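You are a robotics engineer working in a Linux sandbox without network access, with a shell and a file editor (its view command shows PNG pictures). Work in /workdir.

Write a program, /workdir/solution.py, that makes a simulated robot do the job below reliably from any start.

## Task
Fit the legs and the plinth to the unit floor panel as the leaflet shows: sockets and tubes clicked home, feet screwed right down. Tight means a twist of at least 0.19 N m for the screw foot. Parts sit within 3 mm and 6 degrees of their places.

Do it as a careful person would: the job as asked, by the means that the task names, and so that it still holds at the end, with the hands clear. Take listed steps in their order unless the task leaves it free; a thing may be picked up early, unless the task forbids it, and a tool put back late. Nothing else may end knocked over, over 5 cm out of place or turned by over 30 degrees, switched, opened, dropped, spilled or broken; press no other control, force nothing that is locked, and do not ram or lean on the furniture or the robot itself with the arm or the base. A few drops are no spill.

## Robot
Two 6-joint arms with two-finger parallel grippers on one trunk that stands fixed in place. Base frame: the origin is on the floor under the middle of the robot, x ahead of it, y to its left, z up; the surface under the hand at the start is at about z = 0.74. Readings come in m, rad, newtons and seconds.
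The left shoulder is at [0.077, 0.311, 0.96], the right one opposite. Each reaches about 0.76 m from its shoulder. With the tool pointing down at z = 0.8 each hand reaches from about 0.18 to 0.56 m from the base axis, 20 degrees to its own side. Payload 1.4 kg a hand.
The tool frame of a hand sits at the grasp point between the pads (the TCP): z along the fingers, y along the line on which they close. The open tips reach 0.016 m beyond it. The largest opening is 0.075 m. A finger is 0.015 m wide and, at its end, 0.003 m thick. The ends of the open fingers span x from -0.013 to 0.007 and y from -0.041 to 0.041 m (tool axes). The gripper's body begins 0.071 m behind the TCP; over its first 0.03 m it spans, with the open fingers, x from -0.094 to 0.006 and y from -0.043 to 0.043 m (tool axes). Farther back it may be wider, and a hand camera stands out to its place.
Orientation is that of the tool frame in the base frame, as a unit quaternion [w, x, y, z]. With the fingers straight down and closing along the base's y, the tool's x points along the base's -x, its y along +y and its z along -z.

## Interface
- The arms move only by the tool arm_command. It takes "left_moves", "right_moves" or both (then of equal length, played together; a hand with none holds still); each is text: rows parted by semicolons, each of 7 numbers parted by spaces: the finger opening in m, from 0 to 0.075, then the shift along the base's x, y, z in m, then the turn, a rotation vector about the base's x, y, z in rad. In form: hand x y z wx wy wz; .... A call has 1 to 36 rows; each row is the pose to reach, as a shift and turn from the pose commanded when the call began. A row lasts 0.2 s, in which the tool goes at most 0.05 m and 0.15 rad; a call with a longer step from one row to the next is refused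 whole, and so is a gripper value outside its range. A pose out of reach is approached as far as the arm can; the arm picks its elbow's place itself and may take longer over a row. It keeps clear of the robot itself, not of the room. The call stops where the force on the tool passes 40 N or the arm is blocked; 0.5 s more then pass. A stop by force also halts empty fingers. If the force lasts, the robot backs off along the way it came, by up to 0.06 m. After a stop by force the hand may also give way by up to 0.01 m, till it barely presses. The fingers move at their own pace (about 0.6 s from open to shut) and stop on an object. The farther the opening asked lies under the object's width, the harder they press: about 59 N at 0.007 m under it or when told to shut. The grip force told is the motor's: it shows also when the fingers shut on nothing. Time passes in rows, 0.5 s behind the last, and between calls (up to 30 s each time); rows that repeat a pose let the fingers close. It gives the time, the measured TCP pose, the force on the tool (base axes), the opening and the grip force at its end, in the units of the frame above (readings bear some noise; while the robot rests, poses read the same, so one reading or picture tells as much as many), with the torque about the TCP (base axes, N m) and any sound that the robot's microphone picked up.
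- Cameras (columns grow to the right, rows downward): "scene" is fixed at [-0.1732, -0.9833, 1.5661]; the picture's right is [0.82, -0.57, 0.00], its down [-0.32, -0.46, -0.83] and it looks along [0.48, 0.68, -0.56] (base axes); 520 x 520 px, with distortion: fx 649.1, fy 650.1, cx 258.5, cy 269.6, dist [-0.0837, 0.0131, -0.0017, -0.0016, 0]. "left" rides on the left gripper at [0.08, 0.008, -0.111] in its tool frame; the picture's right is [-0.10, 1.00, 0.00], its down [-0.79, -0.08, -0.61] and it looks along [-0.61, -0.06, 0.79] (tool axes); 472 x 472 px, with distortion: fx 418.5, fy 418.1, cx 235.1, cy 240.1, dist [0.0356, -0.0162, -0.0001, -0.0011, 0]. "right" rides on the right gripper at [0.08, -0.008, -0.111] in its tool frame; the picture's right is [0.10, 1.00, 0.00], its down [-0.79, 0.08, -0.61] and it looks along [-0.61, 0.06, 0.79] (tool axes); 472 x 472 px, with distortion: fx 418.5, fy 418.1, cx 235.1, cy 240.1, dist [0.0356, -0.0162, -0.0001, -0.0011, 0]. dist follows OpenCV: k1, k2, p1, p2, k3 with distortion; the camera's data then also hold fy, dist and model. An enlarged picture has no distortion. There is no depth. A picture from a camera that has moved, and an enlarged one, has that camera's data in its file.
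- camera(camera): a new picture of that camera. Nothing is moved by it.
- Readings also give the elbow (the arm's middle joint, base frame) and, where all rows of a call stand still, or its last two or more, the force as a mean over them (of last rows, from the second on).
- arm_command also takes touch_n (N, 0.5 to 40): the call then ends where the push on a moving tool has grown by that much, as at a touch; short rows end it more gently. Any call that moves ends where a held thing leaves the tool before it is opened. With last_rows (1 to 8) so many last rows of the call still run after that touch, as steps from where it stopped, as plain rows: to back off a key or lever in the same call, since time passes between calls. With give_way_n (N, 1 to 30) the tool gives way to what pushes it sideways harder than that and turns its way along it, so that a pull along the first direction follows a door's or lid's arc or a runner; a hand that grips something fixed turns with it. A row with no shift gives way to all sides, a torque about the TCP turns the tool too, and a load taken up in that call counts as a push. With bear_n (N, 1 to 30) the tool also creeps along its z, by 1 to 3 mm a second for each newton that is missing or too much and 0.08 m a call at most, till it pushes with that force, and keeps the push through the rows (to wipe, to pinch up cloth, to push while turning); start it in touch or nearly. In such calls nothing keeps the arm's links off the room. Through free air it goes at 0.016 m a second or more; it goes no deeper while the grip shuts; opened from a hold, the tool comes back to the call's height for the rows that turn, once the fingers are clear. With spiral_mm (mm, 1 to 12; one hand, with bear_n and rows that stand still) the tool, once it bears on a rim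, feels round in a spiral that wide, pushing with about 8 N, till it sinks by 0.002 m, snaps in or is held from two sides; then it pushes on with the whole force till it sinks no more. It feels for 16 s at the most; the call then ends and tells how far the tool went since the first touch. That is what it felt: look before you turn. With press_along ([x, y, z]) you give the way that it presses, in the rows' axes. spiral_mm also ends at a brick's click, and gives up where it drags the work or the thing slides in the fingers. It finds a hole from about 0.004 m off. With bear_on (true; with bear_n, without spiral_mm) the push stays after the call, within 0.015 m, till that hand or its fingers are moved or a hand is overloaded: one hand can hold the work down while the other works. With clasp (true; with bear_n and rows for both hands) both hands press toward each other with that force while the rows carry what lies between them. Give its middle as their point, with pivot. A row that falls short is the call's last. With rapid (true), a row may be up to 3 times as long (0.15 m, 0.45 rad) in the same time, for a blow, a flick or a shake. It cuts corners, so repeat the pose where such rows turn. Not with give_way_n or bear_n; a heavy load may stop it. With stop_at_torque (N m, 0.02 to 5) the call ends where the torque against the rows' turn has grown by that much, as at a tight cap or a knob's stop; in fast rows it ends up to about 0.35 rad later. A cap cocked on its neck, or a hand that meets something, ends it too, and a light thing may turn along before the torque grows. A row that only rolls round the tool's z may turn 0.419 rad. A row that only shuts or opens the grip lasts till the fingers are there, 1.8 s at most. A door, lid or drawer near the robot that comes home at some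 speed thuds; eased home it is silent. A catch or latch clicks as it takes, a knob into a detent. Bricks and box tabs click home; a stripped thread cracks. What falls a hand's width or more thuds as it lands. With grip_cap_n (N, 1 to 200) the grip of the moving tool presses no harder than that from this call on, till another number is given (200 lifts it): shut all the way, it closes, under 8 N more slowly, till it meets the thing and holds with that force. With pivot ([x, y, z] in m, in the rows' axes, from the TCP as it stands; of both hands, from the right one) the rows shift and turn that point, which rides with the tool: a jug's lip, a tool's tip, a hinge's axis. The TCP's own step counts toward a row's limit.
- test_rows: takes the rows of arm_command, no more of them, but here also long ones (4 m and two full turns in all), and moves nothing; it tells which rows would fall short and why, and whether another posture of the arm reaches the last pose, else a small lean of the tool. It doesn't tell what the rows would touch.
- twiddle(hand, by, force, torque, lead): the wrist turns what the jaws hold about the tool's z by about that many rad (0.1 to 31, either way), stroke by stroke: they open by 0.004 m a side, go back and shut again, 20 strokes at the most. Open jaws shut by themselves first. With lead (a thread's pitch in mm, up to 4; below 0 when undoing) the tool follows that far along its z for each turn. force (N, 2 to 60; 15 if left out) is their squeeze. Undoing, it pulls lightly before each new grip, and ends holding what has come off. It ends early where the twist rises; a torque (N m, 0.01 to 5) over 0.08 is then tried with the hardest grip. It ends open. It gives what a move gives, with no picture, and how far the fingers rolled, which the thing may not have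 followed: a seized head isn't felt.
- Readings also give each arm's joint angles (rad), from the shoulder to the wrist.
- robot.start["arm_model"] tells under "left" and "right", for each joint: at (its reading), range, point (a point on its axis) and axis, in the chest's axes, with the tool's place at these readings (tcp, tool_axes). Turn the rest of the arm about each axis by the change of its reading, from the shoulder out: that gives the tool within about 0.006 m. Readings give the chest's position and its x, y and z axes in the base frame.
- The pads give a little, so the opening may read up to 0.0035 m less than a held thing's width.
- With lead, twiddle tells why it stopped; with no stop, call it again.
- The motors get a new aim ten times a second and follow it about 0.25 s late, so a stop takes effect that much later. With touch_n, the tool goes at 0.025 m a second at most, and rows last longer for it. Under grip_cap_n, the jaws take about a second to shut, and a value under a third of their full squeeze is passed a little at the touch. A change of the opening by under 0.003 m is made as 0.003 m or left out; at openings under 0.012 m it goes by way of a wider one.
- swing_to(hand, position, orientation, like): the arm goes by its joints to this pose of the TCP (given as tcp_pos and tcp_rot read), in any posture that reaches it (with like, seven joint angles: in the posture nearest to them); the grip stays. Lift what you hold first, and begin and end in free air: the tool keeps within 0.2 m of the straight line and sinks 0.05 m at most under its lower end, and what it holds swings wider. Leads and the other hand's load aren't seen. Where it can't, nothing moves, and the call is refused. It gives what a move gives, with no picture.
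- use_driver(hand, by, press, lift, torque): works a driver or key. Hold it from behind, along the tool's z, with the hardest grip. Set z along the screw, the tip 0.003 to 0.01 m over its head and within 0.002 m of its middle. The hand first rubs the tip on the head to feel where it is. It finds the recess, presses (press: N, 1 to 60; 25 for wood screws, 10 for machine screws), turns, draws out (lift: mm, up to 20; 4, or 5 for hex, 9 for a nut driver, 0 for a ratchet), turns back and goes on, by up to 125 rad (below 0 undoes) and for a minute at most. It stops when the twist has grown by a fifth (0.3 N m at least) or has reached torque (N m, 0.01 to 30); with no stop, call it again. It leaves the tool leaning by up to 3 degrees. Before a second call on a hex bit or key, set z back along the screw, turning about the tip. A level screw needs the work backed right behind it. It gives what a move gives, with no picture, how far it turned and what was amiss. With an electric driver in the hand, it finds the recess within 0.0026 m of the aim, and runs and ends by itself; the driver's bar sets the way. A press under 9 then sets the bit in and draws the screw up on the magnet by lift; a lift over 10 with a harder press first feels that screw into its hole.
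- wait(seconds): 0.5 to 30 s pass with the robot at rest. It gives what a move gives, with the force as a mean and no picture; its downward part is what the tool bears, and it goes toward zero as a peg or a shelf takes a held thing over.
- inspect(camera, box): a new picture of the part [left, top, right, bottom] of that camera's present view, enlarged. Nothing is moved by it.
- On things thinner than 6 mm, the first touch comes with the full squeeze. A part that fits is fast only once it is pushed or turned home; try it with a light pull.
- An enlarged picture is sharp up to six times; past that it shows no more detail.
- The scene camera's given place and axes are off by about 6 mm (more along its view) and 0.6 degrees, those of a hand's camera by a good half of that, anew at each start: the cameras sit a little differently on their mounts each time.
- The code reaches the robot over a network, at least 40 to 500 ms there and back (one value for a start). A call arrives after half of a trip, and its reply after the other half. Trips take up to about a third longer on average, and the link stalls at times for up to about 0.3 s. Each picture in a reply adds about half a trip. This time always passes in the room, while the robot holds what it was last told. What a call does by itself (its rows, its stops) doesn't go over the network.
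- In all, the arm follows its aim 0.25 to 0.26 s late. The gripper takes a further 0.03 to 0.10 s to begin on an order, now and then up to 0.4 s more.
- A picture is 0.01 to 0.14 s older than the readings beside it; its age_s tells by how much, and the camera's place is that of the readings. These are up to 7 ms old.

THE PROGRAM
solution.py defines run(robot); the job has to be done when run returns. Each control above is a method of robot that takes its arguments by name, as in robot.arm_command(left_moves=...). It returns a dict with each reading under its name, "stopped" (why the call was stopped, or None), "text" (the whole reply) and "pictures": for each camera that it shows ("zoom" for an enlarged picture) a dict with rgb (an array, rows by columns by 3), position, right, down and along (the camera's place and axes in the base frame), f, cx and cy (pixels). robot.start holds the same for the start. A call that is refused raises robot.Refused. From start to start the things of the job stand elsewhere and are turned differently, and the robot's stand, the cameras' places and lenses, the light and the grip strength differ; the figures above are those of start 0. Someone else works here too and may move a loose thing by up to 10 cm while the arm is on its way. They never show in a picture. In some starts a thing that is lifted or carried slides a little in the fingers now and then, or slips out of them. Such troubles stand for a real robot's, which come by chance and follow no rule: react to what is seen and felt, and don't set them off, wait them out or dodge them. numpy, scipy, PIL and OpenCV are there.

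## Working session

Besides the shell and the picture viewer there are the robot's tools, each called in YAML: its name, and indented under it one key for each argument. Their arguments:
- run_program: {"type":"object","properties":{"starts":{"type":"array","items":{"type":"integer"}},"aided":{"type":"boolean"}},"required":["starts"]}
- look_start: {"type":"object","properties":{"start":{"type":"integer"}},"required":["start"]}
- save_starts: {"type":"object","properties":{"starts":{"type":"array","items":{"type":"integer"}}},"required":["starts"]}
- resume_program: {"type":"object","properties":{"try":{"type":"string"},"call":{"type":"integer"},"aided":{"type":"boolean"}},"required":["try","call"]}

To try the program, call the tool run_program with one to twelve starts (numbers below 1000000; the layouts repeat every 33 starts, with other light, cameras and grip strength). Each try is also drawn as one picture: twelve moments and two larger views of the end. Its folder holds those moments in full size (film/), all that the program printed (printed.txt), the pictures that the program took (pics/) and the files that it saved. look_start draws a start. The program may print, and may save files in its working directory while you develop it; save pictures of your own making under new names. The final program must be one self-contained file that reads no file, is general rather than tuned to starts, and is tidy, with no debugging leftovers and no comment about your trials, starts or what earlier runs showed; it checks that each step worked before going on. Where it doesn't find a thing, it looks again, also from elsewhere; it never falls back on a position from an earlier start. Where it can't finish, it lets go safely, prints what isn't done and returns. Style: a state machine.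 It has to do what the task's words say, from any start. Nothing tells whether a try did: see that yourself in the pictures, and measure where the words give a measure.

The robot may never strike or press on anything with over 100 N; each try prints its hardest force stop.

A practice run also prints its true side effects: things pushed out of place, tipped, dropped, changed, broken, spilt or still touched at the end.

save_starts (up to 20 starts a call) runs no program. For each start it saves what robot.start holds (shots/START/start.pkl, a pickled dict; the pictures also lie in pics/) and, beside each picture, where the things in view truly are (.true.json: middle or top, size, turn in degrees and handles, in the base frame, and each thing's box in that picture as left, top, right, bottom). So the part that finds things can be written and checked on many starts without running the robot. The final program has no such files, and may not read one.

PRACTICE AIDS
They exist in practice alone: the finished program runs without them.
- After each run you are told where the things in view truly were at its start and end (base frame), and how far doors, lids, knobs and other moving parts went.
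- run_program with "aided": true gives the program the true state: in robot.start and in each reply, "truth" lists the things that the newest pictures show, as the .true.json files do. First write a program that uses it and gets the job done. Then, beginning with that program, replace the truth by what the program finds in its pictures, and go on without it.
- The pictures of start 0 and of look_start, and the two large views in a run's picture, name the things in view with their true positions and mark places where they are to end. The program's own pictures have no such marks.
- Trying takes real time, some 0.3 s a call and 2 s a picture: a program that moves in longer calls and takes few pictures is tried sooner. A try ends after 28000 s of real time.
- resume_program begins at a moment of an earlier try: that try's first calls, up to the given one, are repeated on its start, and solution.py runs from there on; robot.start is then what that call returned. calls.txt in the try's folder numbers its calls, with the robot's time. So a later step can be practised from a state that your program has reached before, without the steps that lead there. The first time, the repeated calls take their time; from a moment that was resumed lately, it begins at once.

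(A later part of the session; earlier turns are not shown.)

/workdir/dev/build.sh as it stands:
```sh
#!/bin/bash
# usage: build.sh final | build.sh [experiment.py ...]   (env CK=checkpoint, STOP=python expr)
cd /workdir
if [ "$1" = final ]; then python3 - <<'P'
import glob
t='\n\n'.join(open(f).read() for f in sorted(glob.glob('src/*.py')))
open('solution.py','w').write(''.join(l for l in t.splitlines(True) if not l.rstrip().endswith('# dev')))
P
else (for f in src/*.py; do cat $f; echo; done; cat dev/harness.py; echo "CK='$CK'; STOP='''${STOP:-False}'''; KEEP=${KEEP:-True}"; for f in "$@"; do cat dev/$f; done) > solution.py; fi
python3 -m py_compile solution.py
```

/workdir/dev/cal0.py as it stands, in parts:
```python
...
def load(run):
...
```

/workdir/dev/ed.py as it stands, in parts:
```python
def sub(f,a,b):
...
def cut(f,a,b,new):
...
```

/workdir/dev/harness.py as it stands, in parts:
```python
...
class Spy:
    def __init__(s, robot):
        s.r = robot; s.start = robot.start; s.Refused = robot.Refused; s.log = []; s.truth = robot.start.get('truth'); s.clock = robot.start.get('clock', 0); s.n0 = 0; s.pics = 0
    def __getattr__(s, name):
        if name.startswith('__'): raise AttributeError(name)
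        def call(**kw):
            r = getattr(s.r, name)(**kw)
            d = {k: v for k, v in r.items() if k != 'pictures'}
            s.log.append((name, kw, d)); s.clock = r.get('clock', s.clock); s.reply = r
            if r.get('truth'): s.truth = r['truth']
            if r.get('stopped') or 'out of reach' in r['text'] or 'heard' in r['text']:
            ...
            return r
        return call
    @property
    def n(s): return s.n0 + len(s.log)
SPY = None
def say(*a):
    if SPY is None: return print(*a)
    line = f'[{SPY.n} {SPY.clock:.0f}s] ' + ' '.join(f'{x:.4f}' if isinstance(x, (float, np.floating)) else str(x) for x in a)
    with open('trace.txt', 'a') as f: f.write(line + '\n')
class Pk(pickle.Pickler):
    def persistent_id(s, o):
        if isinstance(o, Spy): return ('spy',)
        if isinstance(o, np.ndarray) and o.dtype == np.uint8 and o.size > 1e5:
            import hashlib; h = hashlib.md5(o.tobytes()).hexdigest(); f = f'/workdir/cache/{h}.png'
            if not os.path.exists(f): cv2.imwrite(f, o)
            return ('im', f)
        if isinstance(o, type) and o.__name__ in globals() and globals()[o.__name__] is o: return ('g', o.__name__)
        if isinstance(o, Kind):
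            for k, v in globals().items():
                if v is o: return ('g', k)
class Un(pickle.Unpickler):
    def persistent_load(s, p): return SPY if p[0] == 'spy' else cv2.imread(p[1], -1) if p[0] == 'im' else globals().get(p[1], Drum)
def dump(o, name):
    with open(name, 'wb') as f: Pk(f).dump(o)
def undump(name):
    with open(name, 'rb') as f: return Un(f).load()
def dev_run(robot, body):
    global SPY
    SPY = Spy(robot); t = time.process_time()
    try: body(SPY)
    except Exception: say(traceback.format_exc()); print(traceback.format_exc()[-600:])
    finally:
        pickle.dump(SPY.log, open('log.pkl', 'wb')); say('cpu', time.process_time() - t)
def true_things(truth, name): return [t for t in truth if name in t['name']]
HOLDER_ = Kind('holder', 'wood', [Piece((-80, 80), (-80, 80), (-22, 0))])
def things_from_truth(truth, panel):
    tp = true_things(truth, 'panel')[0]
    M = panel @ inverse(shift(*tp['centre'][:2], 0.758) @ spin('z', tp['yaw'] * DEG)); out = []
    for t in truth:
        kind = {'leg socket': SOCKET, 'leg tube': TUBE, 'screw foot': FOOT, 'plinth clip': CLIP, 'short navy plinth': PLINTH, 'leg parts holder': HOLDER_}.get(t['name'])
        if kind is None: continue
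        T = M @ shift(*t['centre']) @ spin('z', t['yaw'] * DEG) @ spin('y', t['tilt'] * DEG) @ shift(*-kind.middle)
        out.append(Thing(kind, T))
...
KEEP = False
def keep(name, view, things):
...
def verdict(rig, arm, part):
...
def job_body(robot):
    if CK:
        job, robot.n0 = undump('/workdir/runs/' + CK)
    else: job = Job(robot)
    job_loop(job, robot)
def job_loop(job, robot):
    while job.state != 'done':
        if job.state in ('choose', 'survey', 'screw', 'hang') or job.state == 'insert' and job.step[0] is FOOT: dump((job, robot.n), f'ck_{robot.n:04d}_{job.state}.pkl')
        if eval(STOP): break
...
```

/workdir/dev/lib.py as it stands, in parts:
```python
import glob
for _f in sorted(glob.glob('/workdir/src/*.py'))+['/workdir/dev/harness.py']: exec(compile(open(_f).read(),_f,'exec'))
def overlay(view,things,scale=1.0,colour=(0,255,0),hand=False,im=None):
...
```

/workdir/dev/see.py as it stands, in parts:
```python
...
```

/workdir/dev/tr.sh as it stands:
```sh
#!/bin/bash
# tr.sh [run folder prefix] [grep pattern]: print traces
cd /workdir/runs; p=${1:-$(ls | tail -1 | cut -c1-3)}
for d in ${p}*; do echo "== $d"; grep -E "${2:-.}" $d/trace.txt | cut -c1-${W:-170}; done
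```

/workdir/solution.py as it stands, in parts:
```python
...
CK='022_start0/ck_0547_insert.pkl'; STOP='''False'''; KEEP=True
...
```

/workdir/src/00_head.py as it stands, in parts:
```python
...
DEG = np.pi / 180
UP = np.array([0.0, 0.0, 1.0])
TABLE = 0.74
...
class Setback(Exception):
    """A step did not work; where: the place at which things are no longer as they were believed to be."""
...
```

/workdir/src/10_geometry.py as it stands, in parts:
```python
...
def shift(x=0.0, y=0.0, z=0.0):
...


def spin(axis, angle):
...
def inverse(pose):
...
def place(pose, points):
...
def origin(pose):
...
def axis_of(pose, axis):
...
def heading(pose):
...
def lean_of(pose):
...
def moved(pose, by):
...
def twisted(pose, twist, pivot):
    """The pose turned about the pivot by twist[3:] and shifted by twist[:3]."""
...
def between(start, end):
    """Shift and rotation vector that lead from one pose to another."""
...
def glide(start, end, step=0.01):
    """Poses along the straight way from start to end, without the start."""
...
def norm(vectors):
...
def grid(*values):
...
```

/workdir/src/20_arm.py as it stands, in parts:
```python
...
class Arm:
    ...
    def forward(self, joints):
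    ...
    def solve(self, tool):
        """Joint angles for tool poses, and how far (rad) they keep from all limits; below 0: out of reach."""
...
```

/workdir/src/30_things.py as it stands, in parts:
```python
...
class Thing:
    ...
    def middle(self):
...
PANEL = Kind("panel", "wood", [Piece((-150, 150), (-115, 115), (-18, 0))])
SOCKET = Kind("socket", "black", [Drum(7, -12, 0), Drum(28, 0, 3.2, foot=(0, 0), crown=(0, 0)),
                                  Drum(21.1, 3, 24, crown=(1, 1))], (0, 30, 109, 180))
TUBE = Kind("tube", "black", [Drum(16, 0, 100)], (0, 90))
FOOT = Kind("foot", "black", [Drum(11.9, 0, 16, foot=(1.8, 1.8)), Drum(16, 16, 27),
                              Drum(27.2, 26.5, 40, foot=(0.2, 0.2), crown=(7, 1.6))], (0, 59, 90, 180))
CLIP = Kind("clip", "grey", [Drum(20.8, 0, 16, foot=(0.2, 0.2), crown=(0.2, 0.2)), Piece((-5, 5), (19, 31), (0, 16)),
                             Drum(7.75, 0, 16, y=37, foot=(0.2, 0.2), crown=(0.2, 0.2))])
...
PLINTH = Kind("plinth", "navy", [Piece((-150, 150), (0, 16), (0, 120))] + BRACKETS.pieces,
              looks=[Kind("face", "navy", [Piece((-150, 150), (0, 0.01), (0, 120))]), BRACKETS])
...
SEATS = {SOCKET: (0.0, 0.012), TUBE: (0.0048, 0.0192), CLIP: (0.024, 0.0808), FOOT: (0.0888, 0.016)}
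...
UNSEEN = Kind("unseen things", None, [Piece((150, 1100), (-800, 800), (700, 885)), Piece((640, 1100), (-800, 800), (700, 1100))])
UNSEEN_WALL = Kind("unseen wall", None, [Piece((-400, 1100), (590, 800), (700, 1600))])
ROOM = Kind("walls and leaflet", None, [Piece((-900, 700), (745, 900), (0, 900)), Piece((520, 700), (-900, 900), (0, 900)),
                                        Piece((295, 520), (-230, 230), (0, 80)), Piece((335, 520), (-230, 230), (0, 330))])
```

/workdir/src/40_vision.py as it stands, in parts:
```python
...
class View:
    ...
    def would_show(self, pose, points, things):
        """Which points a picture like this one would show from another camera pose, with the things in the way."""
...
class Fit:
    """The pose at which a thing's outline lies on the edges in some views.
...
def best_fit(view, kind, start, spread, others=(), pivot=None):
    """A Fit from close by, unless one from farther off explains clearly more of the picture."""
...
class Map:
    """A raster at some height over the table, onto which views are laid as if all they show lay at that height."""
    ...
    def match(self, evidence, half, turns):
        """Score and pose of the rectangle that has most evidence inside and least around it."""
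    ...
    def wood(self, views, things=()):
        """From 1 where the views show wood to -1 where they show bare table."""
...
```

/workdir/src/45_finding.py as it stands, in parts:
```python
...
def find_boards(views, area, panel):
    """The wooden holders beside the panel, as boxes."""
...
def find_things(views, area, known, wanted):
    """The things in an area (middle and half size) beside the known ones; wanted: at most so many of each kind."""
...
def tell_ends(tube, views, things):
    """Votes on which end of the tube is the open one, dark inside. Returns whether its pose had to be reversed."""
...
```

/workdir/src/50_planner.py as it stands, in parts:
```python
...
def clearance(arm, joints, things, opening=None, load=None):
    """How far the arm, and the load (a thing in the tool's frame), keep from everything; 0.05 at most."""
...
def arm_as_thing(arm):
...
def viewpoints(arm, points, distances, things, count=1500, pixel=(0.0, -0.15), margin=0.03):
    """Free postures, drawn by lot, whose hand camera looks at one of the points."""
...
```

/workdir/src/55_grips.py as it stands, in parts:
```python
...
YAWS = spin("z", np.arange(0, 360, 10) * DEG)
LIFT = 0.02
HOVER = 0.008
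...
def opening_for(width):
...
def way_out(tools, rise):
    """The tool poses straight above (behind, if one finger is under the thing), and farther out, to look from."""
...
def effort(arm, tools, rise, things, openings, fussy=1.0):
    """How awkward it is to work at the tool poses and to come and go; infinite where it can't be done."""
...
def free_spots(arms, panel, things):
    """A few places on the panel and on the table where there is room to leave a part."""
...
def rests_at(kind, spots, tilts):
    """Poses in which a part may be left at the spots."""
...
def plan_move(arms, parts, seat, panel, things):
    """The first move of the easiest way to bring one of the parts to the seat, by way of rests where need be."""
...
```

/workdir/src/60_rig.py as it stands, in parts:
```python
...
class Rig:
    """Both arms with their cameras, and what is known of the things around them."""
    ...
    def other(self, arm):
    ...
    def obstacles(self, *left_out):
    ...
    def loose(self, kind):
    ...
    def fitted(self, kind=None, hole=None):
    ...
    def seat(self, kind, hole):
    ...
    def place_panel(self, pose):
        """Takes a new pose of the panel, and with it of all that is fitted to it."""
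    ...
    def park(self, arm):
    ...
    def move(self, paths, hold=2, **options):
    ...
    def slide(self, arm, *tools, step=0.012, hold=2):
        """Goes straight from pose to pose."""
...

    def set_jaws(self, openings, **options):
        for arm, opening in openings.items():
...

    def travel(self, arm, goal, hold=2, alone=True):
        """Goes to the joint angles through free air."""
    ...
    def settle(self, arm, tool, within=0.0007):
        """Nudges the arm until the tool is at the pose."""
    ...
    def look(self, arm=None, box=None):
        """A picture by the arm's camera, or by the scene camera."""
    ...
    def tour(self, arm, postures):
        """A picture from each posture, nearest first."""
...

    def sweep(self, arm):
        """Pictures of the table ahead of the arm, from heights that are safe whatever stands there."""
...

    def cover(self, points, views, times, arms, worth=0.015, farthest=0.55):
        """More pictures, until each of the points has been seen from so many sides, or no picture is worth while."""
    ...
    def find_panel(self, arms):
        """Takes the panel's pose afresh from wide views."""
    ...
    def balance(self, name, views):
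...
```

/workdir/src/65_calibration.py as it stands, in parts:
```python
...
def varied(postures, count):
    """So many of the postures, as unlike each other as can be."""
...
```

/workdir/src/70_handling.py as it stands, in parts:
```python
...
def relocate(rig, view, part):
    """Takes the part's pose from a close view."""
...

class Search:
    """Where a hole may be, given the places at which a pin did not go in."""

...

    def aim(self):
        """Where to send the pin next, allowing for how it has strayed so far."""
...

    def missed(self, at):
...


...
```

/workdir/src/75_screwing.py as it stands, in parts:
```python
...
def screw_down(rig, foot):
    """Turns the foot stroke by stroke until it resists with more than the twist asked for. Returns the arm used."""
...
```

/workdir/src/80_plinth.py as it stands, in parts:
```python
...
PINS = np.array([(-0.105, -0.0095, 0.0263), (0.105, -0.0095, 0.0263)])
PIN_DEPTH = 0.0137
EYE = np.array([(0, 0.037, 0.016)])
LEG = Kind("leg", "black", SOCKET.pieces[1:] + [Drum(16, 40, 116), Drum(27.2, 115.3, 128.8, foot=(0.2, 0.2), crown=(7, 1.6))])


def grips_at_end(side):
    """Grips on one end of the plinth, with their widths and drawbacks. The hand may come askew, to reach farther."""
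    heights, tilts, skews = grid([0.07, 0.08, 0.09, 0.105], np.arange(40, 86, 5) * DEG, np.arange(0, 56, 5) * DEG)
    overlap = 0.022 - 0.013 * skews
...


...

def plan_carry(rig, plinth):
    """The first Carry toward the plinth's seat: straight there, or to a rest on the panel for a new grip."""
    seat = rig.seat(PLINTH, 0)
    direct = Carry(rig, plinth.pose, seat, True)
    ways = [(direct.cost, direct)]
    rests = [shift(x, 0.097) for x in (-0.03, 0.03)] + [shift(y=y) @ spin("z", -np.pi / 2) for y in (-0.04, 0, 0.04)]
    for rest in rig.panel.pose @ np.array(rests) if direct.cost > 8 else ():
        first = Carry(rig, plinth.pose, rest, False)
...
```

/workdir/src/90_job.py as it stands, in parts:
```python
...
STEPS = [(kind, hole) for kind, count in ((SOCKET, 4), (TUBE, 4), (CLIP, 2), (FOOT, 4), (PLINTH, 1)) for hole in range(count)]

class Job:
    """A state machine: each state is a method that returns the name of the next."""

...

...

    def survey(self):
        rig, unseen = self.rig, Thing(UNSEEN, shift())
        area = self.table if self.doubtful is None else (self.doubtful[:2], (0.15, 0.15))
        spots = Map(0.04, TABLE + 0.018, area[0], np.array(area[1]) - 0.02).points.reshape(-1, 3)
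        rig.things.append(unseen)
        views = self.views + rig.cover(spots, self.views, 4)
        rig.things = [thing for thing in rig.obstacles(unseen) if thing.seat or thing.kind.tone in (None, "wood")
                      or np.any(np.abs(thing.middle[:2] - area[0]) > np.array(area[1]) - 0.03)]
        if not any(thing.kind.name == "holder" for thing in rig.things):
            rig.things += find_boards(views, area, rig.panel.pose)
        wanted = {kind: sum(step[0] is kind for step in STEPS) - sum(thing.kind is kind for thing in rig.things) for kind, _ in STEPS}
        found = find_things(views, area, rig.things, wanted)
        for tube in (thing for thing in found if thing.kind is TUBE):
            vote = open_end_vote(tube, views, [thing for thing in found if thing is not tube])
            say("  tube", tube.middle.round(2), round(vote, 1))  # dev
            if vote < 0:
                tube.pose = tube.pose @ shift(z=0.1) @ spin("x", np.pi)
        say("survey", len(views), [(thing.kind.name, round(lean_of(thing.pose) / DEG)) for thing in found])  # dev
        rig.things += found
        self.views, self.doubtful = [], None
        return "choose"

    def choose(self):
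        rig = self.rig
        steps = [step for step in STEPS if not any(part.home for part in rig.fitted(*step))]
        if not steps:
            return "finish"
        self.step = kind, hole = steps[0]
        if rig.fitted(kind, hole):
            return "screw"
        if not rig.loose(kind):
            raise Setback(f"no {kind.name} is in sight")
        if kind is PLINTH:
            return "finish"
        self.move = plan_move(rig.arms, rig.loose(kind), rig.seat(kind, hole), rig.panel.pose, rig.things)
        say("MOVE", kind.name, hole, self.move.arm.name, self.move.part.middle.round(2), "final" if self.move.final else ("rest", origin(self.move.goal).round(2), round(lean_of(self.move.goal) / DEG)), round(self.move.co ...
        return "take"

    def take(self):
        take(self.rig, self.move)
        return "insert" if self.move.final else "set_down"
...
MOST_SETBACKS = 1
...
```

```bash
cd /workdir && cat > /tmp/e.py <<'E'
exec(open('/workdir/dev/ed.py').read())
sub('60_rig.py','''    def sweep(self''','''    def peer(self, arm, points, distances):
        """A picture from a free posture that shows as many of the points as can be."""
        things = self.things + [arm_as_thing(self.other(arm))]
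        postures = viewpoints(arm, points, distances, things, 4000, margin=0.015)[:150]
        solid = [thing for thing in self.things if thing.kind.tone in ("black", "navy")]
        merits = [self.latest[arm.name].would_show(arm.forward(joints) @ arm.mount, points, solid).mean()
                  - 0.02 * norm(joints - arm.joints) for joints in postures]
        if not merits:
            raise Setback(f"no place to look from for the {arm.name} hand")
        self.travel(arm, postures[np.argmax(merits)], alone=not self.other(arm).load)
        return self.look(arm)

    def sweep(self''')
sub('60_rig.py','''    def set_jaws(''','''    def back_off(self, arm):
        """Draws the hand away from what it is close to."""
        arm.push = None
        tools = way_out(arm.tool, LIFT)
        if clearance(arm, arm.joints, self.things, load=arm.load) < 0.015 and arm.solve(np.array(tools))[1].min() > 0:
            self.slide(arm, *tools)

    def set_jaws(''')
sub('70_handling.py','''class Search:''','''def put_aside(rig, arm):
    """Leaves the load wherever and however that is easiest."""
    kind = arm.load.kind
    rests = np.array(rests_at(kind, free_spots(rig.arms, rig.panel.pose, rig.things), kind.rests)).reshape(-1, 1, 4, 4)
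    costs = effort(arm, rests @ YAWS @ inverse(arm.load.pose), LIFT, rig.things, opening_for(arm.held_width))
    if not np.isfinite(costs).any():
        raise Setback(f"no place for the {kind.name}")
    set_down(rig, arm, (rests @ YAWS).reshape(-1, 4, 4)[np.argmin(costs)])


class Search:''')
sub('80_plinth.py','''

def plan_carry''','''
    @property
    def pose(self):
        """Where the hands have the plinth."""
        marks = 0.03 * np.vstack([np.eye(3), -np.eye(3)])
        own, now = (place(np.array(tools), marks).reshape(-1, 3)
                    for tools in (list(self.grips.values()), [arm.tool for arm in self.grips]))
        pose = shift(*now.mean(0))
        pose[:3, :3] = Rotation.align_vectors(now - now.mean(0), own - own.mean(0))[0].as_matrix()
        return pose @ shift(*-own.mean(0))

    def know(self, pose):
        self.plinth.pose = pose
        self.grips = {arm: inverse(pose) @ arm.tool for arm in self.grips}

    def go(self, *poses, step=0.012, yielding=False):
        """Takes the plinth straight from pose to pose."""
        path = np.vstack([glide(start, end, step) for start, end in zip((self.pose,) + poses, poses)])
        for arm in self.grips:
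            arm.push = np.zeros(6) if yielding else None
        self.rig.move({arm: arm.solve(path @ grip)[0] for arm, grip in self.grips.items()})
        self.plinth.pose = self.pose

    def take(self, plinth):
        rig, self.plinth, tools = self.rig, plinth, {}
        for arm in rig.arms:
            rig.park(arm)
        for arm, grip in self.grips.items():
            arm.opening = self.widths[arm] + 0.026
            rig.travel(arm, arm.solve(way_out(plinth.pose @ grip, 0)[1])[0], alone=False)
            relocate(rig, rig.look(arm), plinth)
            tools[arm] = plinth.pose @ grip
        for arm, tool in tools.items():
            rig.slide(arm, way_out(tool, 0)[1], tool, step=0.008)
            rig.settle(arm, tool, 0.002)
            arm.push = np.zeros(6)
        rig.set_jaws({arm: 0.0 for arm in tools}, grip_cap_n=PLINTH_GRIP if len(tools) > 1 else 200)
        say("  shut", [(round(arm.width, 4), round(self.widths[arm], 4), (between(tools[arm], arm.tool) * 1e3).round(0)) for arm in tools])  # dev
        if any(abs(arm.width - self.widths[arm] + 0.001) > 0.006 for arm in tools):
            self.let_go()
            raise Setback("the plinth was missed", plinth.middle)
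        self.know(plinth.pose)
        for arm in tools:
            arm.load, arm.held_width = Thing(PLINTH, inverse(self.grips[arm])), arm.width
        self.go(moved(plinth.pose, 0.02 * UP), step=0.006, yielding=True)
        self.go(*self.way[[0, -1]])
        say("  carried", [(round(arm.width, 4), arm.force) for arm in tools], (between(self.way[-1], self.pose) * 1e3).round(1))  # dev

    def let_go(self):
        for arm in self.grips:
            arm.load = None
        self.rig.set_jaws({arm: self.widths[arm] + 0.014 for arm in self.grips}, grip_cap_n=200)
        for arm in self.grips:
            arm.push = None
            self.rig.slide(arm, way_out(arm.tool, 0)[1], step=0.008)

    def set_down(self, rest):
        self.go(moved(rest, 0.008 * UP))
        self.go(moved(rest, -0.002 * UP), step=0.004, yielding=True)
        self.let_go()

    def watch(self, hole):
        """A picture of the pin over the clip at that hole."""
        if len(self.grips) > 1:
            return self.rig.look(self.rig.arms[1 - hole])
        around = PINS[hole] + np.column_stack(grid((-0.015, 0.015), (-0.008,), (-0.015, 0.005, 0.025)))
        return self.rig.peer(next(arm for arm in self.rig.arms if not arm.load), place(self.pose, around), (0.15, 0.25))

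    def sight(self):
        """Looks at both pins. Returns the mouths of the eyes, and where these would be with the clips set straight."""
        rig, start, seen, eyes = self.rig, self.pose, [], []
        for hole in (0, 1):
            view, clip, base = self.watch(hole), rig.fitted(CLIP, hole)[0], rig.seat(SOCKET, hole)
            others = [part for part in rig.fitted() if part.seat[1] != hole]
            board = best_fit(view, PLINTH, start, [0.002] * 3 + [0.012] * 3, rig.fitted(), place(start, PINS)[hole])
            leg = best_fit(view, LEG, base, [0.003, 0.003, 0.0015, 0.002, 0.002, 0], others + [clip])
            ring = leg.pose @ inverse(base) @ clip.pose
            turned = Fit([view], CLIP, ring, [0.0003] * 3 + [0, 0, 0.05], (8, 4, 2, 2), rig.fitted(TUBE), origin(ring))
            say("  sight", hole, "board", (between(start, board.pose) * 1e3).round(0), board.matched, round(board.share, 2), (board.doubt[:3] * 1e3).round(1),  # dev
                "leg", (between(base, leg.pose)[:3] * 1e3).round(1), leg.matched, round(leg.share, 2), "clip", (between(ring, turned.pose) * 1e3).round(0), turned.matched)  # dev
            keep(f"pin{hole}", view, [Thing(PLINTH, board.pose), Thing(LEG, leg.pose), Thing(CLIP, turned.pose)])  # dev
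            if min(board.share, leg.share) < 0.3:
                raise Setback("the plinth and the legs are not where they were")
            seen.append(board.pose)
            straight = leg.pose @ shift(z=SEATS[CLIP][0])
            eyes.append(place(np.array([turned.pose, straight]), EYE)[:, 0] - place(board.pose, PINS)[hole])
        self.know(twisted(seen[0], between(*seen) / 2, origin(seen[0])))
        return np.swapaxes(eyes, 0, 1) + place(self.pose, PINS)

    def over(self, points, offsets):
        """The upright pose that has the pins at the points, each off by so much along the panel's axes."""
        first, second = points + np.array(offsets) @ self.goal[:3, :3].T
        along = (second - first) / norm(second - first)
        return (shift(*(first + second) / 2) @ spin("z", np.arctan2(along[1], along[0])) @ spin("y", -np.arcsin(along[2]))
                @ shift(*-PINS.mean(0)))

    def hang(self):
        """Dabs each pin on its eye until it sinks in, then sets the plinth straight and stands it on the panel."""
        self.go(moved(self.goal @ shift(y=0.012), (PIN_DEPTH + HOVER) * UP))
        eyes = self.sight()[0]
        sunk, searches = np.zeros(2, bool), [Search(0.0015, 0.0016) for _ in PINS]
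        offsets, apart = np.zeros((2, 3)), (np.diff(eyes, axis=0) @ self.goal[:3, 0])[0] - norm(PINS[1] - PINS[0])
        for _ in range(20):
            lead = int(sunk[0])
            offsets[lead, :2] = searches[lead].aim()
            offsets[1 - lead, 0] = offsets[lead, 0] + apart * (2 * lead - 1)
            offsets[:, 2] = np.where(sunk, -0.008, 0.006)
            self.go(self.over(eyes, offsets), step=0.006, yielding=sunk.any())
            offsets[:, 2] = -0.009
            self.go(self.over(eyes, offsets), step=0.004, yielding=True)
            misses = (place(self.pose, PINS) - eyes) @ self.goal[:3, :3]
            sunk = misses[:, 2] < -0.0045
            say("  peck", lead, (searches[lead].wish * 1e3).round(1), (misses * 1e3).round(1).tolist(), sunk, [arm.force for arm in self.grips])  # dev
            if KEEP and len(self.grips) > 1: [keep(f"peck{k}", self.watch(k), [Thing(PLINTH, self.pose)]) for k in (0, 1)]  # dev
            if sunk.all():
                break
            if not sunk[lead]:
                searches[lead].missed(misses[lead, :2])
            offsets[:, :2] = misses[:, :2]
            offsets[:, 2] = np.where(sunk, -0.008, 0.006)
            self.go(self.over(eyes, offsets), step=0.005, yielding=True)
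        else:
            self.go(self.over(eyes, [(0, 0, HOVER)] * 2), step=0.005)
            raise Setback("the plinth's pins did not go in")
        for _ in range(4):
            straight = self.sight()[1]
            aside = np.mean((straight - place(self.pose, PINS)) @ self.goal[:3, 0])
            say("  aside", round(aside * 1e3, 1), ((place(self.pose, PINS) - straight) @ self.goal[:3, :3] * 1e3).round(1).tolist())  # dev
            if abs(aside) < 0.0012:
                break
            self.go(self.pose @ shift(aside), step=0.002)
        self.go(moved(self.pose, (straight[:, 2].mean() - PIN_DEPTH - 0.003 - place(self.pose, PINS)[:, 2].mean()) * UP),
                step=0.004, yielding=True)
        self.let_go()


def look_at_plinth(rig, plinth):
    """Takes the plinth's pose, and the panel's beside it, from a wide view."""
    points = place(plinth.pose, np.column_stack(grid(np.linspace(-0.16, 0.16, 7), (-0.02,), (0.01, 0.06, 0.13))))
    arm = min(rig.arms, key=lambda arm: norm(plinth.middle - 0.1 * axis_of(plinth.pose, "y") - arm.base))
    view = rig.peer(arm, points, (0.3, 0.42))
    relocate(rig, view, plinth)
    return view


def plan_carry''')
sub('80_plinth.py','''PIN_DEPTH = 0.0137
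''','''PIN_DEPTH = 0.0137
PLINTH_GRIP = 30
''')
cut('90_job.py','class Job','    def survey','''MOST_SETBACKS = 7


class Job:
    """A state machine: each state is a method that returns the name of the next."""

    def __init__(self, robot):
        self.rig = Rig(robot)
        self.state, self.step = "calibrate", STEPS[0]
        self.move = self.carry = self.doubtful = None
        self.views, self.setbacks = [], dict.fromkeys(STEPS, 0)

    def advance(self):
        try:
            self.state = getattr(self, self.state)()
        except (Setback, self.rig.robot.Refused) as setback:
            print(f"{self.state}: {setback}")
            say("SETBACK", self.state, setback)  # dev
            if getattr(setback, "where", None) is not None:
                self.doubtful = setback.where
            self.setbacks[self.step] += 1
            self.state = "recover" if self.setbacks[self.step] < MOST_SETBACKS else "report" if self.state == "finish" else "finish"

    def undone(self):
        return [step for step in STEPS if not any(part.home for part in self.rig.fitted(*step))]

    def calibrate(self):
        rig, unseen = self.rig, [Thing(UNSEEN, shift()), Thing(UNSEEN_WALL, shift())]
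        rig.things, self.views = rig.things[:1] + unseen, []
        for arm in rig.arms:
            arm.opening = 0.012
            views = rig.sweep(arm)
            rig.balance(arm.name, views)
            self.views += views
        table = Map(0.005, TABLE + 0.018)
        panel = moved(table.match(table.wood(self.views), PANEL.pieces[0].half[:2], np.arange(0, 180, 4) * DEG)[1], table.height * UP)
        points = origin(panel) + np.column_stack(grid((-0.03, 0.02), (-0.05, 0, 0.05), [0]))
        for arm in rig.arms[::-1]:
            self.views += rig.tour(arm, varied(viewpoints(arm, points, (0.26, 0.42), rig.things, 3000, margin=0.012), 12))
        panel, errors = calibrate(rig.arms, self.views, panel)
        say("calibrated", origin(panel).round(3), round(heading(panel) / DEG), len(errors), np.percentile(errors, [50, 90]).round(1))  # dev
        rig.panel = Thing(PANEL, panel)
        rig.things = rig.obstacles(*unseen) + [rig.panel, Thing(ROOM, shift(*origin(rig.panel.pose)[:2], TABLE))]
        self.table = (origin(rig.panel.pose)[:2] + (0.07, 0), (0.27, 0.64))
        return "survey"

''')
cut('90_job.py','    def survey',None,'''    def survey(self):
        rig, unseen = self.rig, Thing(UNSEEN, shift())
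        area = self.table if self.doubtful is None else (self.doubtful[:2], (0.17, 0.17))
        spots = Map(0.04, TABLE + 0.018, area[0], np.array(area[1]) - 0.02).points.reshape(-1, 3)
        rig.things.append(unseen)
        try:
            views = self.views + rig.cover(spots, self.views, 4, rig.arms)
        finally:
            rig.things.remove(unseen)
        rig.things = [thing for thing in rig.things if thing.seat or thing.kind.tone in (None, "wood")
                      or np.any(np.abs(thing.middle[:2] - area[0]) > np.array(area[1]) - 0.04)]
        if not any(thing.kind.name == "holder" for thing in rig.things):
            rig.things += find_boards(views, area, rig.panel.pose)
        wanted = {kind: sum(step[0] is kind for step in STEPS) - sum(thing.kind is kind for thing in rig.things) for kind, _ in STEPS}
        found = find_things(views, area, rig.things, wanted)
        for tube in (thing for thing in found if thing.kind is TUBE):
            tell_ends(tube, views, [thing for thing in found if thing is not tube])
        say("survey", len(views), sum(wanted.values()) - len(found), "missing", [(thing.kind.name, round(lean_of(thing.pose) / DEG)) for thing in found])  # dev
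        if KEEP and sum(wanted.values()) > len(found): dump((views, area, rig.things, wanted, found), f"survey_{SPY.n:04d}.pkl")  # dev
        rig.things += found
        self.views, self.doubtful = [], None
        return "choose"

    def choose(self):
        rig = self.rig
        if not self.undone():
            return "finish"
        self.step = kind, hole = self.undone()[0]
        if rig.fitted(kind, hole):
            return "screw"
        if not rig.loose(kind):
            raise Setback(f"no {kind.name} is in sight")
        if kind is PLINTH:
            return "take_plinth"
        self.move = plan_move(rig.arms, rig.loose(kind), rig.seat(kind, hole), rig.panel.pose, rig.things)
        say("MOVE", kind.name, hole, self.move.arm.name, self.move.part.middle.round(2), round(lean_of(self.move.part.pose) / DEG), "tilt", round(lean_of(self.move.part.pose @ self.move.grip @ spin("x", np.pi)) / DEG), "final" if self.move.final else ("rest", origin(self.move.goal).round(2), round(lean_of(self.move.goal) / DEG)), round(self.move.cost, 1))  # dev
        return "take"

    def take(self):
        if not take(self.rig, self.move):
            return "choose"
        return "insert" if self.move.final else "set_down"

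    def set_down(self):
        set_down(self.rig, self.move.arm, self.move.goal)
        return "choose"

    def insert(self):
        insert(self.rig, self.move.arm, self.step[1])
        return "choose"

    def screw(self):
        arm = screw_down(self.rig, self.rig.fitted(*self.step)[0])
        self.rig.find_panel([arm])
        verdict(self.rig, arm, self.rig.fitted(*self.step)[0])  # dev
        return "choose"

    def take_plinth(self):
        plinth = self.rig.loose(PLINTH)[0]
        look_at_plinth(self.rig, plinth)
        self.carry = plan_carry(self.rig, plinth)
        say("CARRY", [f"{a.name} h{g[2,3]:.3f} t{lean_of(g@spin('x',np.pi))/DEG:.0f} m{np.degrees(np.arcsin(abs(g[0,1]))):.0f}" for a, g in self.carry.grips.items()], self.carry.final, round(self.carry.cost, 1))  # dev
        self.carry.take(plinth)
        if self.carry.final:
            return "hang_plinth"
        self.carry.set_down(self.carry.goal)
        return "choose"

    def hang_plinth(self):
        self.carry.hang()
        return "check_plinth"

    def check_plinth(self):
        rig, plinth = self.rig, self.carry.plinth
        view = look_at_plinth(rig, plinth)
        rig.place_panel(best_fit(view, PANEL, rig.panel.pose, [0.003, 0.003, 0.001, 0.001, 0.001, 0.008], rig.fitted()).pose)
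        miss = between(rig.seat(*self.step), plinth.pose)
        say("  plinth off", (miss * 1e3).round(1))  # dev
        verdict(rig, view.arm, Thing(PLINTH, rig.seat(*self.step)))  # dev
        if norm(miss[:3]) > 0.0026 or norm(miss[3:]) > 4 * DEG:
            raise Setback("the plinth is off its seat", plinth.middle)
        plinth.seat, plinth.home = self.step, True
        return "choose"

    def recover(self):
        rig = self.rig
        if not rig.panel:
            return "calibrate"
        holders = [arm for arm in rig.arms if arm.load]
        again = self.setbacks[self.step] % 3 > 0
        if holders and holders[0].load.kind is PLINTH:
            if again and self.carry.final and len(holders) == len(self.carry.grips):
                return "hang_plinth"
            self.empty_hands()
            return "recover"
        for arm in rig.arms:
            rig.back_off(arm)
        rig.find_panel([arm for arm in rig.arms if not arm.load])
        if holders and again and self.move.final:
            return "insert"
        self.empty_hands()
        return "choose" if holders else "survey"

    def empty_hands(self):
        for arm in self.rig.arms:
            if arm.load and arm.load.kind is PLINTH:
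                self.carry.set_down(self.rig.panel.pose @ RESTS[0])
            elif arm.load:
                put_aside(self.rig, arm)

    def finish(self):
        self.empty_hands()
        for arm in self.rig.arms:
            self.rig.back_off(arm)
        for arm in self.rig.arms:
            self.rig.park(arm)
        return "report"

    def report(self):
        names = [f"{kind.name} {hole + 1}" for kind, hole in self.undone()]
        print("not done: " + ", ".join(names) if names else "legs and plinth are fitted")
        say("END", names[:1], sum(self.setbacks.values()), "setbacks")  # dev
        return "done"


def run(robot):
    job = Job(robot)
    while job.state != "done":
        job.advance()
''')
sub('80_plinth.py','''    rests = [shift(x, 0.097) for x in (-0.03, 0.03)] + [shift(y=y) @ spin("z", -np.pi / 2) for y in (-0.04, 0, 0.04)]
    for rest in rig.panel.pose @ np.array(rests) if''','''    for rest in rig.panel.pose @ RESTS if''')
sub('80_plinth.py','''

def grips_at_end''','''RESTS = np.array([shift(x, 0.097) for x in (-0.03, 0.03)] + [shift(y=y) @ spin("z", -np.pi / 2) for y in (-0.04, 0, 0.04)])


def grips_at_end''')
sub('/workdir/dev/harness.py',"""job.state in ('choose', 'survey', 'screw', 'hang') or job.state == 'insert' and job.step[0] is FOOT""","""job.state in ('choose', 'survey', 'recover', 'hang_plinth', 'check_plinth')""")
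sub('/workdir/dev/harness.py',"""    if CK:
        job, robot.n0 = undump('/workdir/runs/' + CK)
""","""    if CK:
        mine = os.path.basename(os.getcwd()).split('_')[1]
        job, robot.n0 = undump('/workdir/runs/' + [c for c in CK.split() if mine + '/' in c][0])
        job.setbacks = dict.fromkeys(STEPS, 0); job.__dict__.setdefault('carry', None); job.rig.__dict__.setdefault('clicks', 0)
        for t in job.rig.things: t.__dict__.setdefault('vote', 1.0)
""")
E
python3 /tmp/e.py; cat > dev/x30.py <<'E'
def body(robot):
    job, robot.n0 = undump('/workdir/runs/' + CK); rig = job.rig
    job.setbacks = dict.fromkeys(STEPS, 0); job.carry = None; rig.clicks = 0
    rig.find_panel([rig.arms[0]])
    job_loop(job, robot)
def run(robot): dev_run(robot, body)
E
CK=027_start0/ck_0741_choose.pkl STOP='sum(job.setbacks.values())>1' dev/build.sh x30.py
```

```text
(no output)
```

resume_program:
  try: "027_start0"
  call: 741
  aided: true

```text
start 0: the program ran to its end; ended at 1909 s after 196 calls; force stops 0; side effects: none; picture: runs/029_start0/film.png
truly, at the start (base frame, m): unit floor panel middle [0.501, -0.015, 0.749], turned -88.0 degrees; plinth clip middle [0.542, 0.445, 0.748], turned -51.0 degrees; plinth clip middle [0.399, -0.47, 0.748], turned 49.0 degrees; short navy plinth middle [0.702, -0.009, 0.805], turned -85.0 degrees; leg socket middle [0.483, 0.308, 0.768], turned -93.0 degrees; leg tube middle [0.37, 0.21, 0.756], turned 180.0 degrees; screw foot middle [0.657, 0.243, 0.76], turned 87.0 degrees; leg socket middle [0.472, -0.235, 0.768], turned -90.0 degrees; leg tube middle [0.346, -0.135, 0.756], turned -103.0 degrees; screw foot middle [0.539, -0.442, 0.76], turned -22.0 degrees; leg socket middle [0.479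, 0.22, 0.768], turned -93.0 degrees; leg tube middle [0.369, 0.306, 0.756], turned -60.0 degrees; screw foot middle [0.35, 0.388, 0.76], turned -84.0 degrees; leg socket middle [0.472, -0.323, 0.768], turned -90.0 degrees; leg tube middle [0.352, -0.299, 0.756], turned -131.0 degrees; screw foot middle [0.651, -0.26, 0.76], turned -146.0 degrees
truly, at the end (base frame, m): unit floor panel middle [0.506, -0.021, 0.749], turned -106.0 degrees; plinth clip middle [0.592, 0.065, 0.79], turned -101.0 degrees; plinth clip middle [0.535, -0.136, 0.79], turned -98.0 degrees; short navy plinth middle [0.702, -0.009, 0.805], turned -85.0 degrees; leg socket middle [0.58, 0.067, 0.764], turned -130.0 degrees; leg tube middle [0.405, -0.101, 0.813], turned 124.0 degrees; screw foot middle [0.405, -0.101, 0.867], turned 42.0 degrees; leg socket middle [0.522, -0.135, 0.764], turned -98.0 degrees; leg tube middle [0.58, 0.067, 0.813], turned -129.0 degrees; screw foot middle [0.522, -0.135, 0.867], turned 2.0 degrees; leg socket middle [0.463, 0.101, 0.764], turned -129.0 degrees; leg tube middle [0.463, 0.101, 0.813], turned -156.0 degrees; screw foot middle [0.58, 0.067, 0.867], turned -151.0 degrees; leg socket middle [0.405, -0.101, 0.764], turned -87.0 degrees; leg tube middle [0.522, -0.135, 0.813], turned -177.0 degrees; screw foot middle [0.463, 0.101, 0.867], turned -113.0 degrees
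take_plinth: the plinth is not where it was
take_plinth: the plinth is not where it was
```

```bash
cd /workdir; W=150 dev/tr.sh 029 | grep -v '  ! ' | grep -vE 'stroke 1[01][0-9] of' | head -90; python3 dev/see.py 4 0 runs/029_start0/v_*_{wide0,wide1}.pkl $(ls runs/029_start0/v_*_relocate.pkl | tail -2)
```

```text
== 029_start0
[747 1431s]   find_panel 3 [  4.3   4.    0.9  -0.9   0.9 -70.7] 0.9400
[747 1431s] MOVE foot 2 right [ 0.65 -0.27  0.76] 0 tilt 25 final 1.8000
[749 1436s]   relocate foot [-1.  5.  1. -5. -8.  0.] 107 0.9900
[754 1445s]   shut 0.0532 [-2.4  0.6 -4.7 -3.8  8.8  8.1] [-2.7  0.   1.8]
[757 1448s]   in hand [  0.1  -1.1  -0.3 -17.1  -8.5  -1.7] 99 0.9900
[757 1448s]   approach tilt 25 [0.    0.    0.036]
[759 1454s]   in hand [ 0.3  0.3 -0.2  2.3 -3.3 -0.9] 81 0.9800
[759 1454s]   panel [ 2.3  2.   0.4 -0.  -0.1  0.7] 16 0.8000 [1.4 0.7 0.9]
[759 1454s]   base [ 2.1  2.1  0.9 -0.1  0.1 -0. ] 44 0.8500 [0.4 0.5 0.5]
[762 1460s]   peck [0. 0.] [ 0.6 -0.3] sunk -2.8000 [6.2 6.8 4.8]
[765 1464s]   peck [-1.   0.5] [-4.7 -3.5] sunk 3.3000 [7.2 9.  3. ]
[766 1466s]   lowered [ 0.6 -0.1 12.3  8.9 -8.9 -4.2] [9.1 9.2 4.2]
[769 1469s]   TRUE screw foot [-0.1  0.5  0.2] yaw -8 tilt 0 panel [0.494, -0.007] -94.0000
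[769 1469s]   strokes left 190 tilt 5
[772 1478s]   foot [-1.9  3.6  1.6  0.2 -0.2 -0. ] 80 0.9500
[776 1490s]   stroke 183 of 0 False [-0.64 -0.93  0.14] [ 0.4 -0.3 -2.4]
[781 1511s]   stroke 158 of 183 True [ 0.   -0.13 -0.07] [ 4.8  3.2 -1.9]
[782 1512s]   check [ 0.06 -0.1   0.14] 156.7000 False
[783 1514s]   check [ 0.07 -0.11  0.11] 158.6000 False
[784 1516s]   check [ 0.04 -0.19  0.12] 159.9000 False
[785 1518s]   stroke 181 of 183 False [-0.32 -0.19  0.09] [ 4.5  1.9 -1.6]
[792 1538s]   stroke 183 of 364 False [-0.21 -0.03  0.12] [ 7.2  5.9 -1.4]
[796 1558s]   stroke 183 of 547 False [-0.44 -0.4   0.11] [ 7.7  7.  -2.8]
[800 1574s]   stroke 183 of 730 False [-0.69 -0.9   0.1 ] [ 9.6  7.9 -1.7]
[805 1595s]   stroke 170 of 913 True [-0.03 -0.01 -0.03] [ 9.3  7.7 -0.8]
[806 1596s]   check [0.12 0.57 0.37] 170.3000 False
[807 1598s]   check [0.29 0.63 0.59] 170.2000 True
[813 1610s]   find_panel 2 [  2.2   2.3   0.   -0.   -0.  -35. ] 0.7900
[814 1610s]   TRUE screw foot [ 0.4 -0.3  0.2] yaw -7 tilt 0 panel [0.495, -0.005] -97.0000
[814 1610s] MOVE foot 3 left [0.66 0.24 0.76] 0 tilt 30 final 2.0000
[816 1617s]   relocate foot [-4. -6.  2.  1. -5. -0.] 101 1.0000
[819 1623s]   shut 0.0535 [-0.2  1.5 -0.5  0.5  3.   2.3] [-11.5   1.    0.2]
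[822 1626s]   in hand [  0.2   0.4  -0.5  10.1 -10.6  -0.4] 85 0.9300
[822 1626s]   approach tilt 30 [0.    0.    0.054]
[824 1631s]   in hand [ 0.   0.  -0.   1.   0.4 -0.1] 84 0.9300
[824 1631s]   panel [ 0.8 -0.6  0.1 -0.  -0.  -1.3] 12 0.6000 [1.4 1.1 0.9]
[824 1631s]   base [ 2.6 -1.7  0.4 -0.1  0.3 -0. ] 42 0.7000 [0.4 0.5 0.6]
[827 1637s]   peck [0. 0.] [ 3.9 -1.6] sunk -3.4000 [ 2.5 -1.9  5.8]
[830 1642s]   peck [0. 0.] [ 3.4 -2.1] sunk -2.5000 [ 3.4 -3.   8. ]
[833 1647s]   peck [0. 0.] [-4.  0.] sunk -1.4000 [ 1.9 -1.2  5.6]
[834 1649s]   peck [0. 0.] [-4.1  0.8] sunk -0.7000 [-1.  -0.6  9.2]
[837 1654s]   peck [0. 0.] [-3.6  1.5] sunk -1.2000 [-0.4 -0.4  6. ]
[838 1656s]   peck [0. 0.] [-4.2  2.3] sunk -0.5000 [-1.1 -1.2  9.8]
[841 1661s]   peck [0. 0.] [ 2.3 -2.9] sunk -3.0000 [ 0.4 -1.9  5.5]
[844 1666s]   peck [0. 0.] [-0.5 -0.9] sunk -1.8000 [ 5.6 -4.9  2.3]
[845 1668s]   peck [0. 0.] [ 2.8 -2.1] sunk -2.4000 [ 1.6 -2.6  9.3]
[848 1673s]   peck [0. 0.] [-4.1  1.3] sunk -0.2000 [ 5.3 -7.1  2.6]
[849 1675s]   peck [0. 0.] [-2.9  1.9] sunk -0.6000 [ 0.4 -3.  10. ]
[852 1680s]   peck [0. 0.] [-5.   2.3] sunk 4.6000 [-0.6 -0.7  4.6]
[853 1682s]   lowered [-0.2 -0.6 11.7 -5.2 -2.9 -3.6] [ 6.4 -6.3  3.2]
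[856 1686s]   TRUE screw foot [0.8 1.3 0.2] yaw 149 tilt 0 panel [0.495, -0.005] -97.0000
[856 1686s]   strokes right 190 tilt 0
[859 1696s]   foot [ 1.5 -3.4  3.6  0.4  0.2 -0. ] 80 0.9800
[862 1708s]   stroke 183 of 0 False [ 0.26 -0.74  0.06] [ 0.3  4.  -3.4]
[867 1730s]   stroke 183 of 183 False [ 0.5  -0.7   0.08] [ 1.9  1.4 -4.1]
[873 1751s]   stroke 183 of 366 False [ 0.51 -0.58  0.1 ] [ 2.7 -1.6 -2. ]
[878 1770s]   stroke 183 of 549 False [ 0.33 -0.57  0.06] [ 2.4 -1.5 -2. ]
[882 1791s]   stroke 183 of 732 False [ 0.3  -0.57  0.07] [ 1.3  2.3 -2.2]
[887 1811s]   stroke 149 of 915 True [ 0.21 -0.14 -0.25] [ 0.5  1.2 -1.1]
[888 1812s]   check [-0.06 -0.09  0.1 ] 149.0000 False
[889 1814s]   check [-0.14  0.12  0.33] 149.8000 False
[890 1816s]   check [-0.12  0.07  0.33] 150.9000 False
[891 1820s]   stroke 174 of 915 False [-0.17 -0.32  1.07] [-10.5   9.3  -1.6]
[892 1821s]   check [ 0.4  -0.65  0.12] 173.4000 False
[893 1823s]   check [ 0.16 -0.22  0.39] 173.4000 False
[894 1824s]   check [ 0.24 -0.36  0.56] 173.3000 True
[900 1836s]   find_panel 2 [  12.3  -14.3    0.    -0.     0.  -182.2] 0.8600
[901 1836s]   TRUE screw foot [-0.3 -0.   0.2] yaw 148 tilt 0 panel [0.506, -0.021] -106.0000
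[903 1840s]   relocate plinth [ -3.  -2.  -3.   9.  -4. -15.] 17 0.1100
[903 1840s] SETBACK take_plinth the plinth is not where it was
[908 1851s]   find_panel 2 [-2.3 -3.7  0.   0.  -0.  17.4] 0.8400
[934 1898s] survey 12 0 missing [('plinth', 1)]
[937 1908s]   relocate plinth [ -1.  -5.   1.  -9.   4. -15.] 81 0.3800
[937 1908s] SETBACK take_plinth the plinth is not where it was
[937 1908s] cpu 10.3650
```

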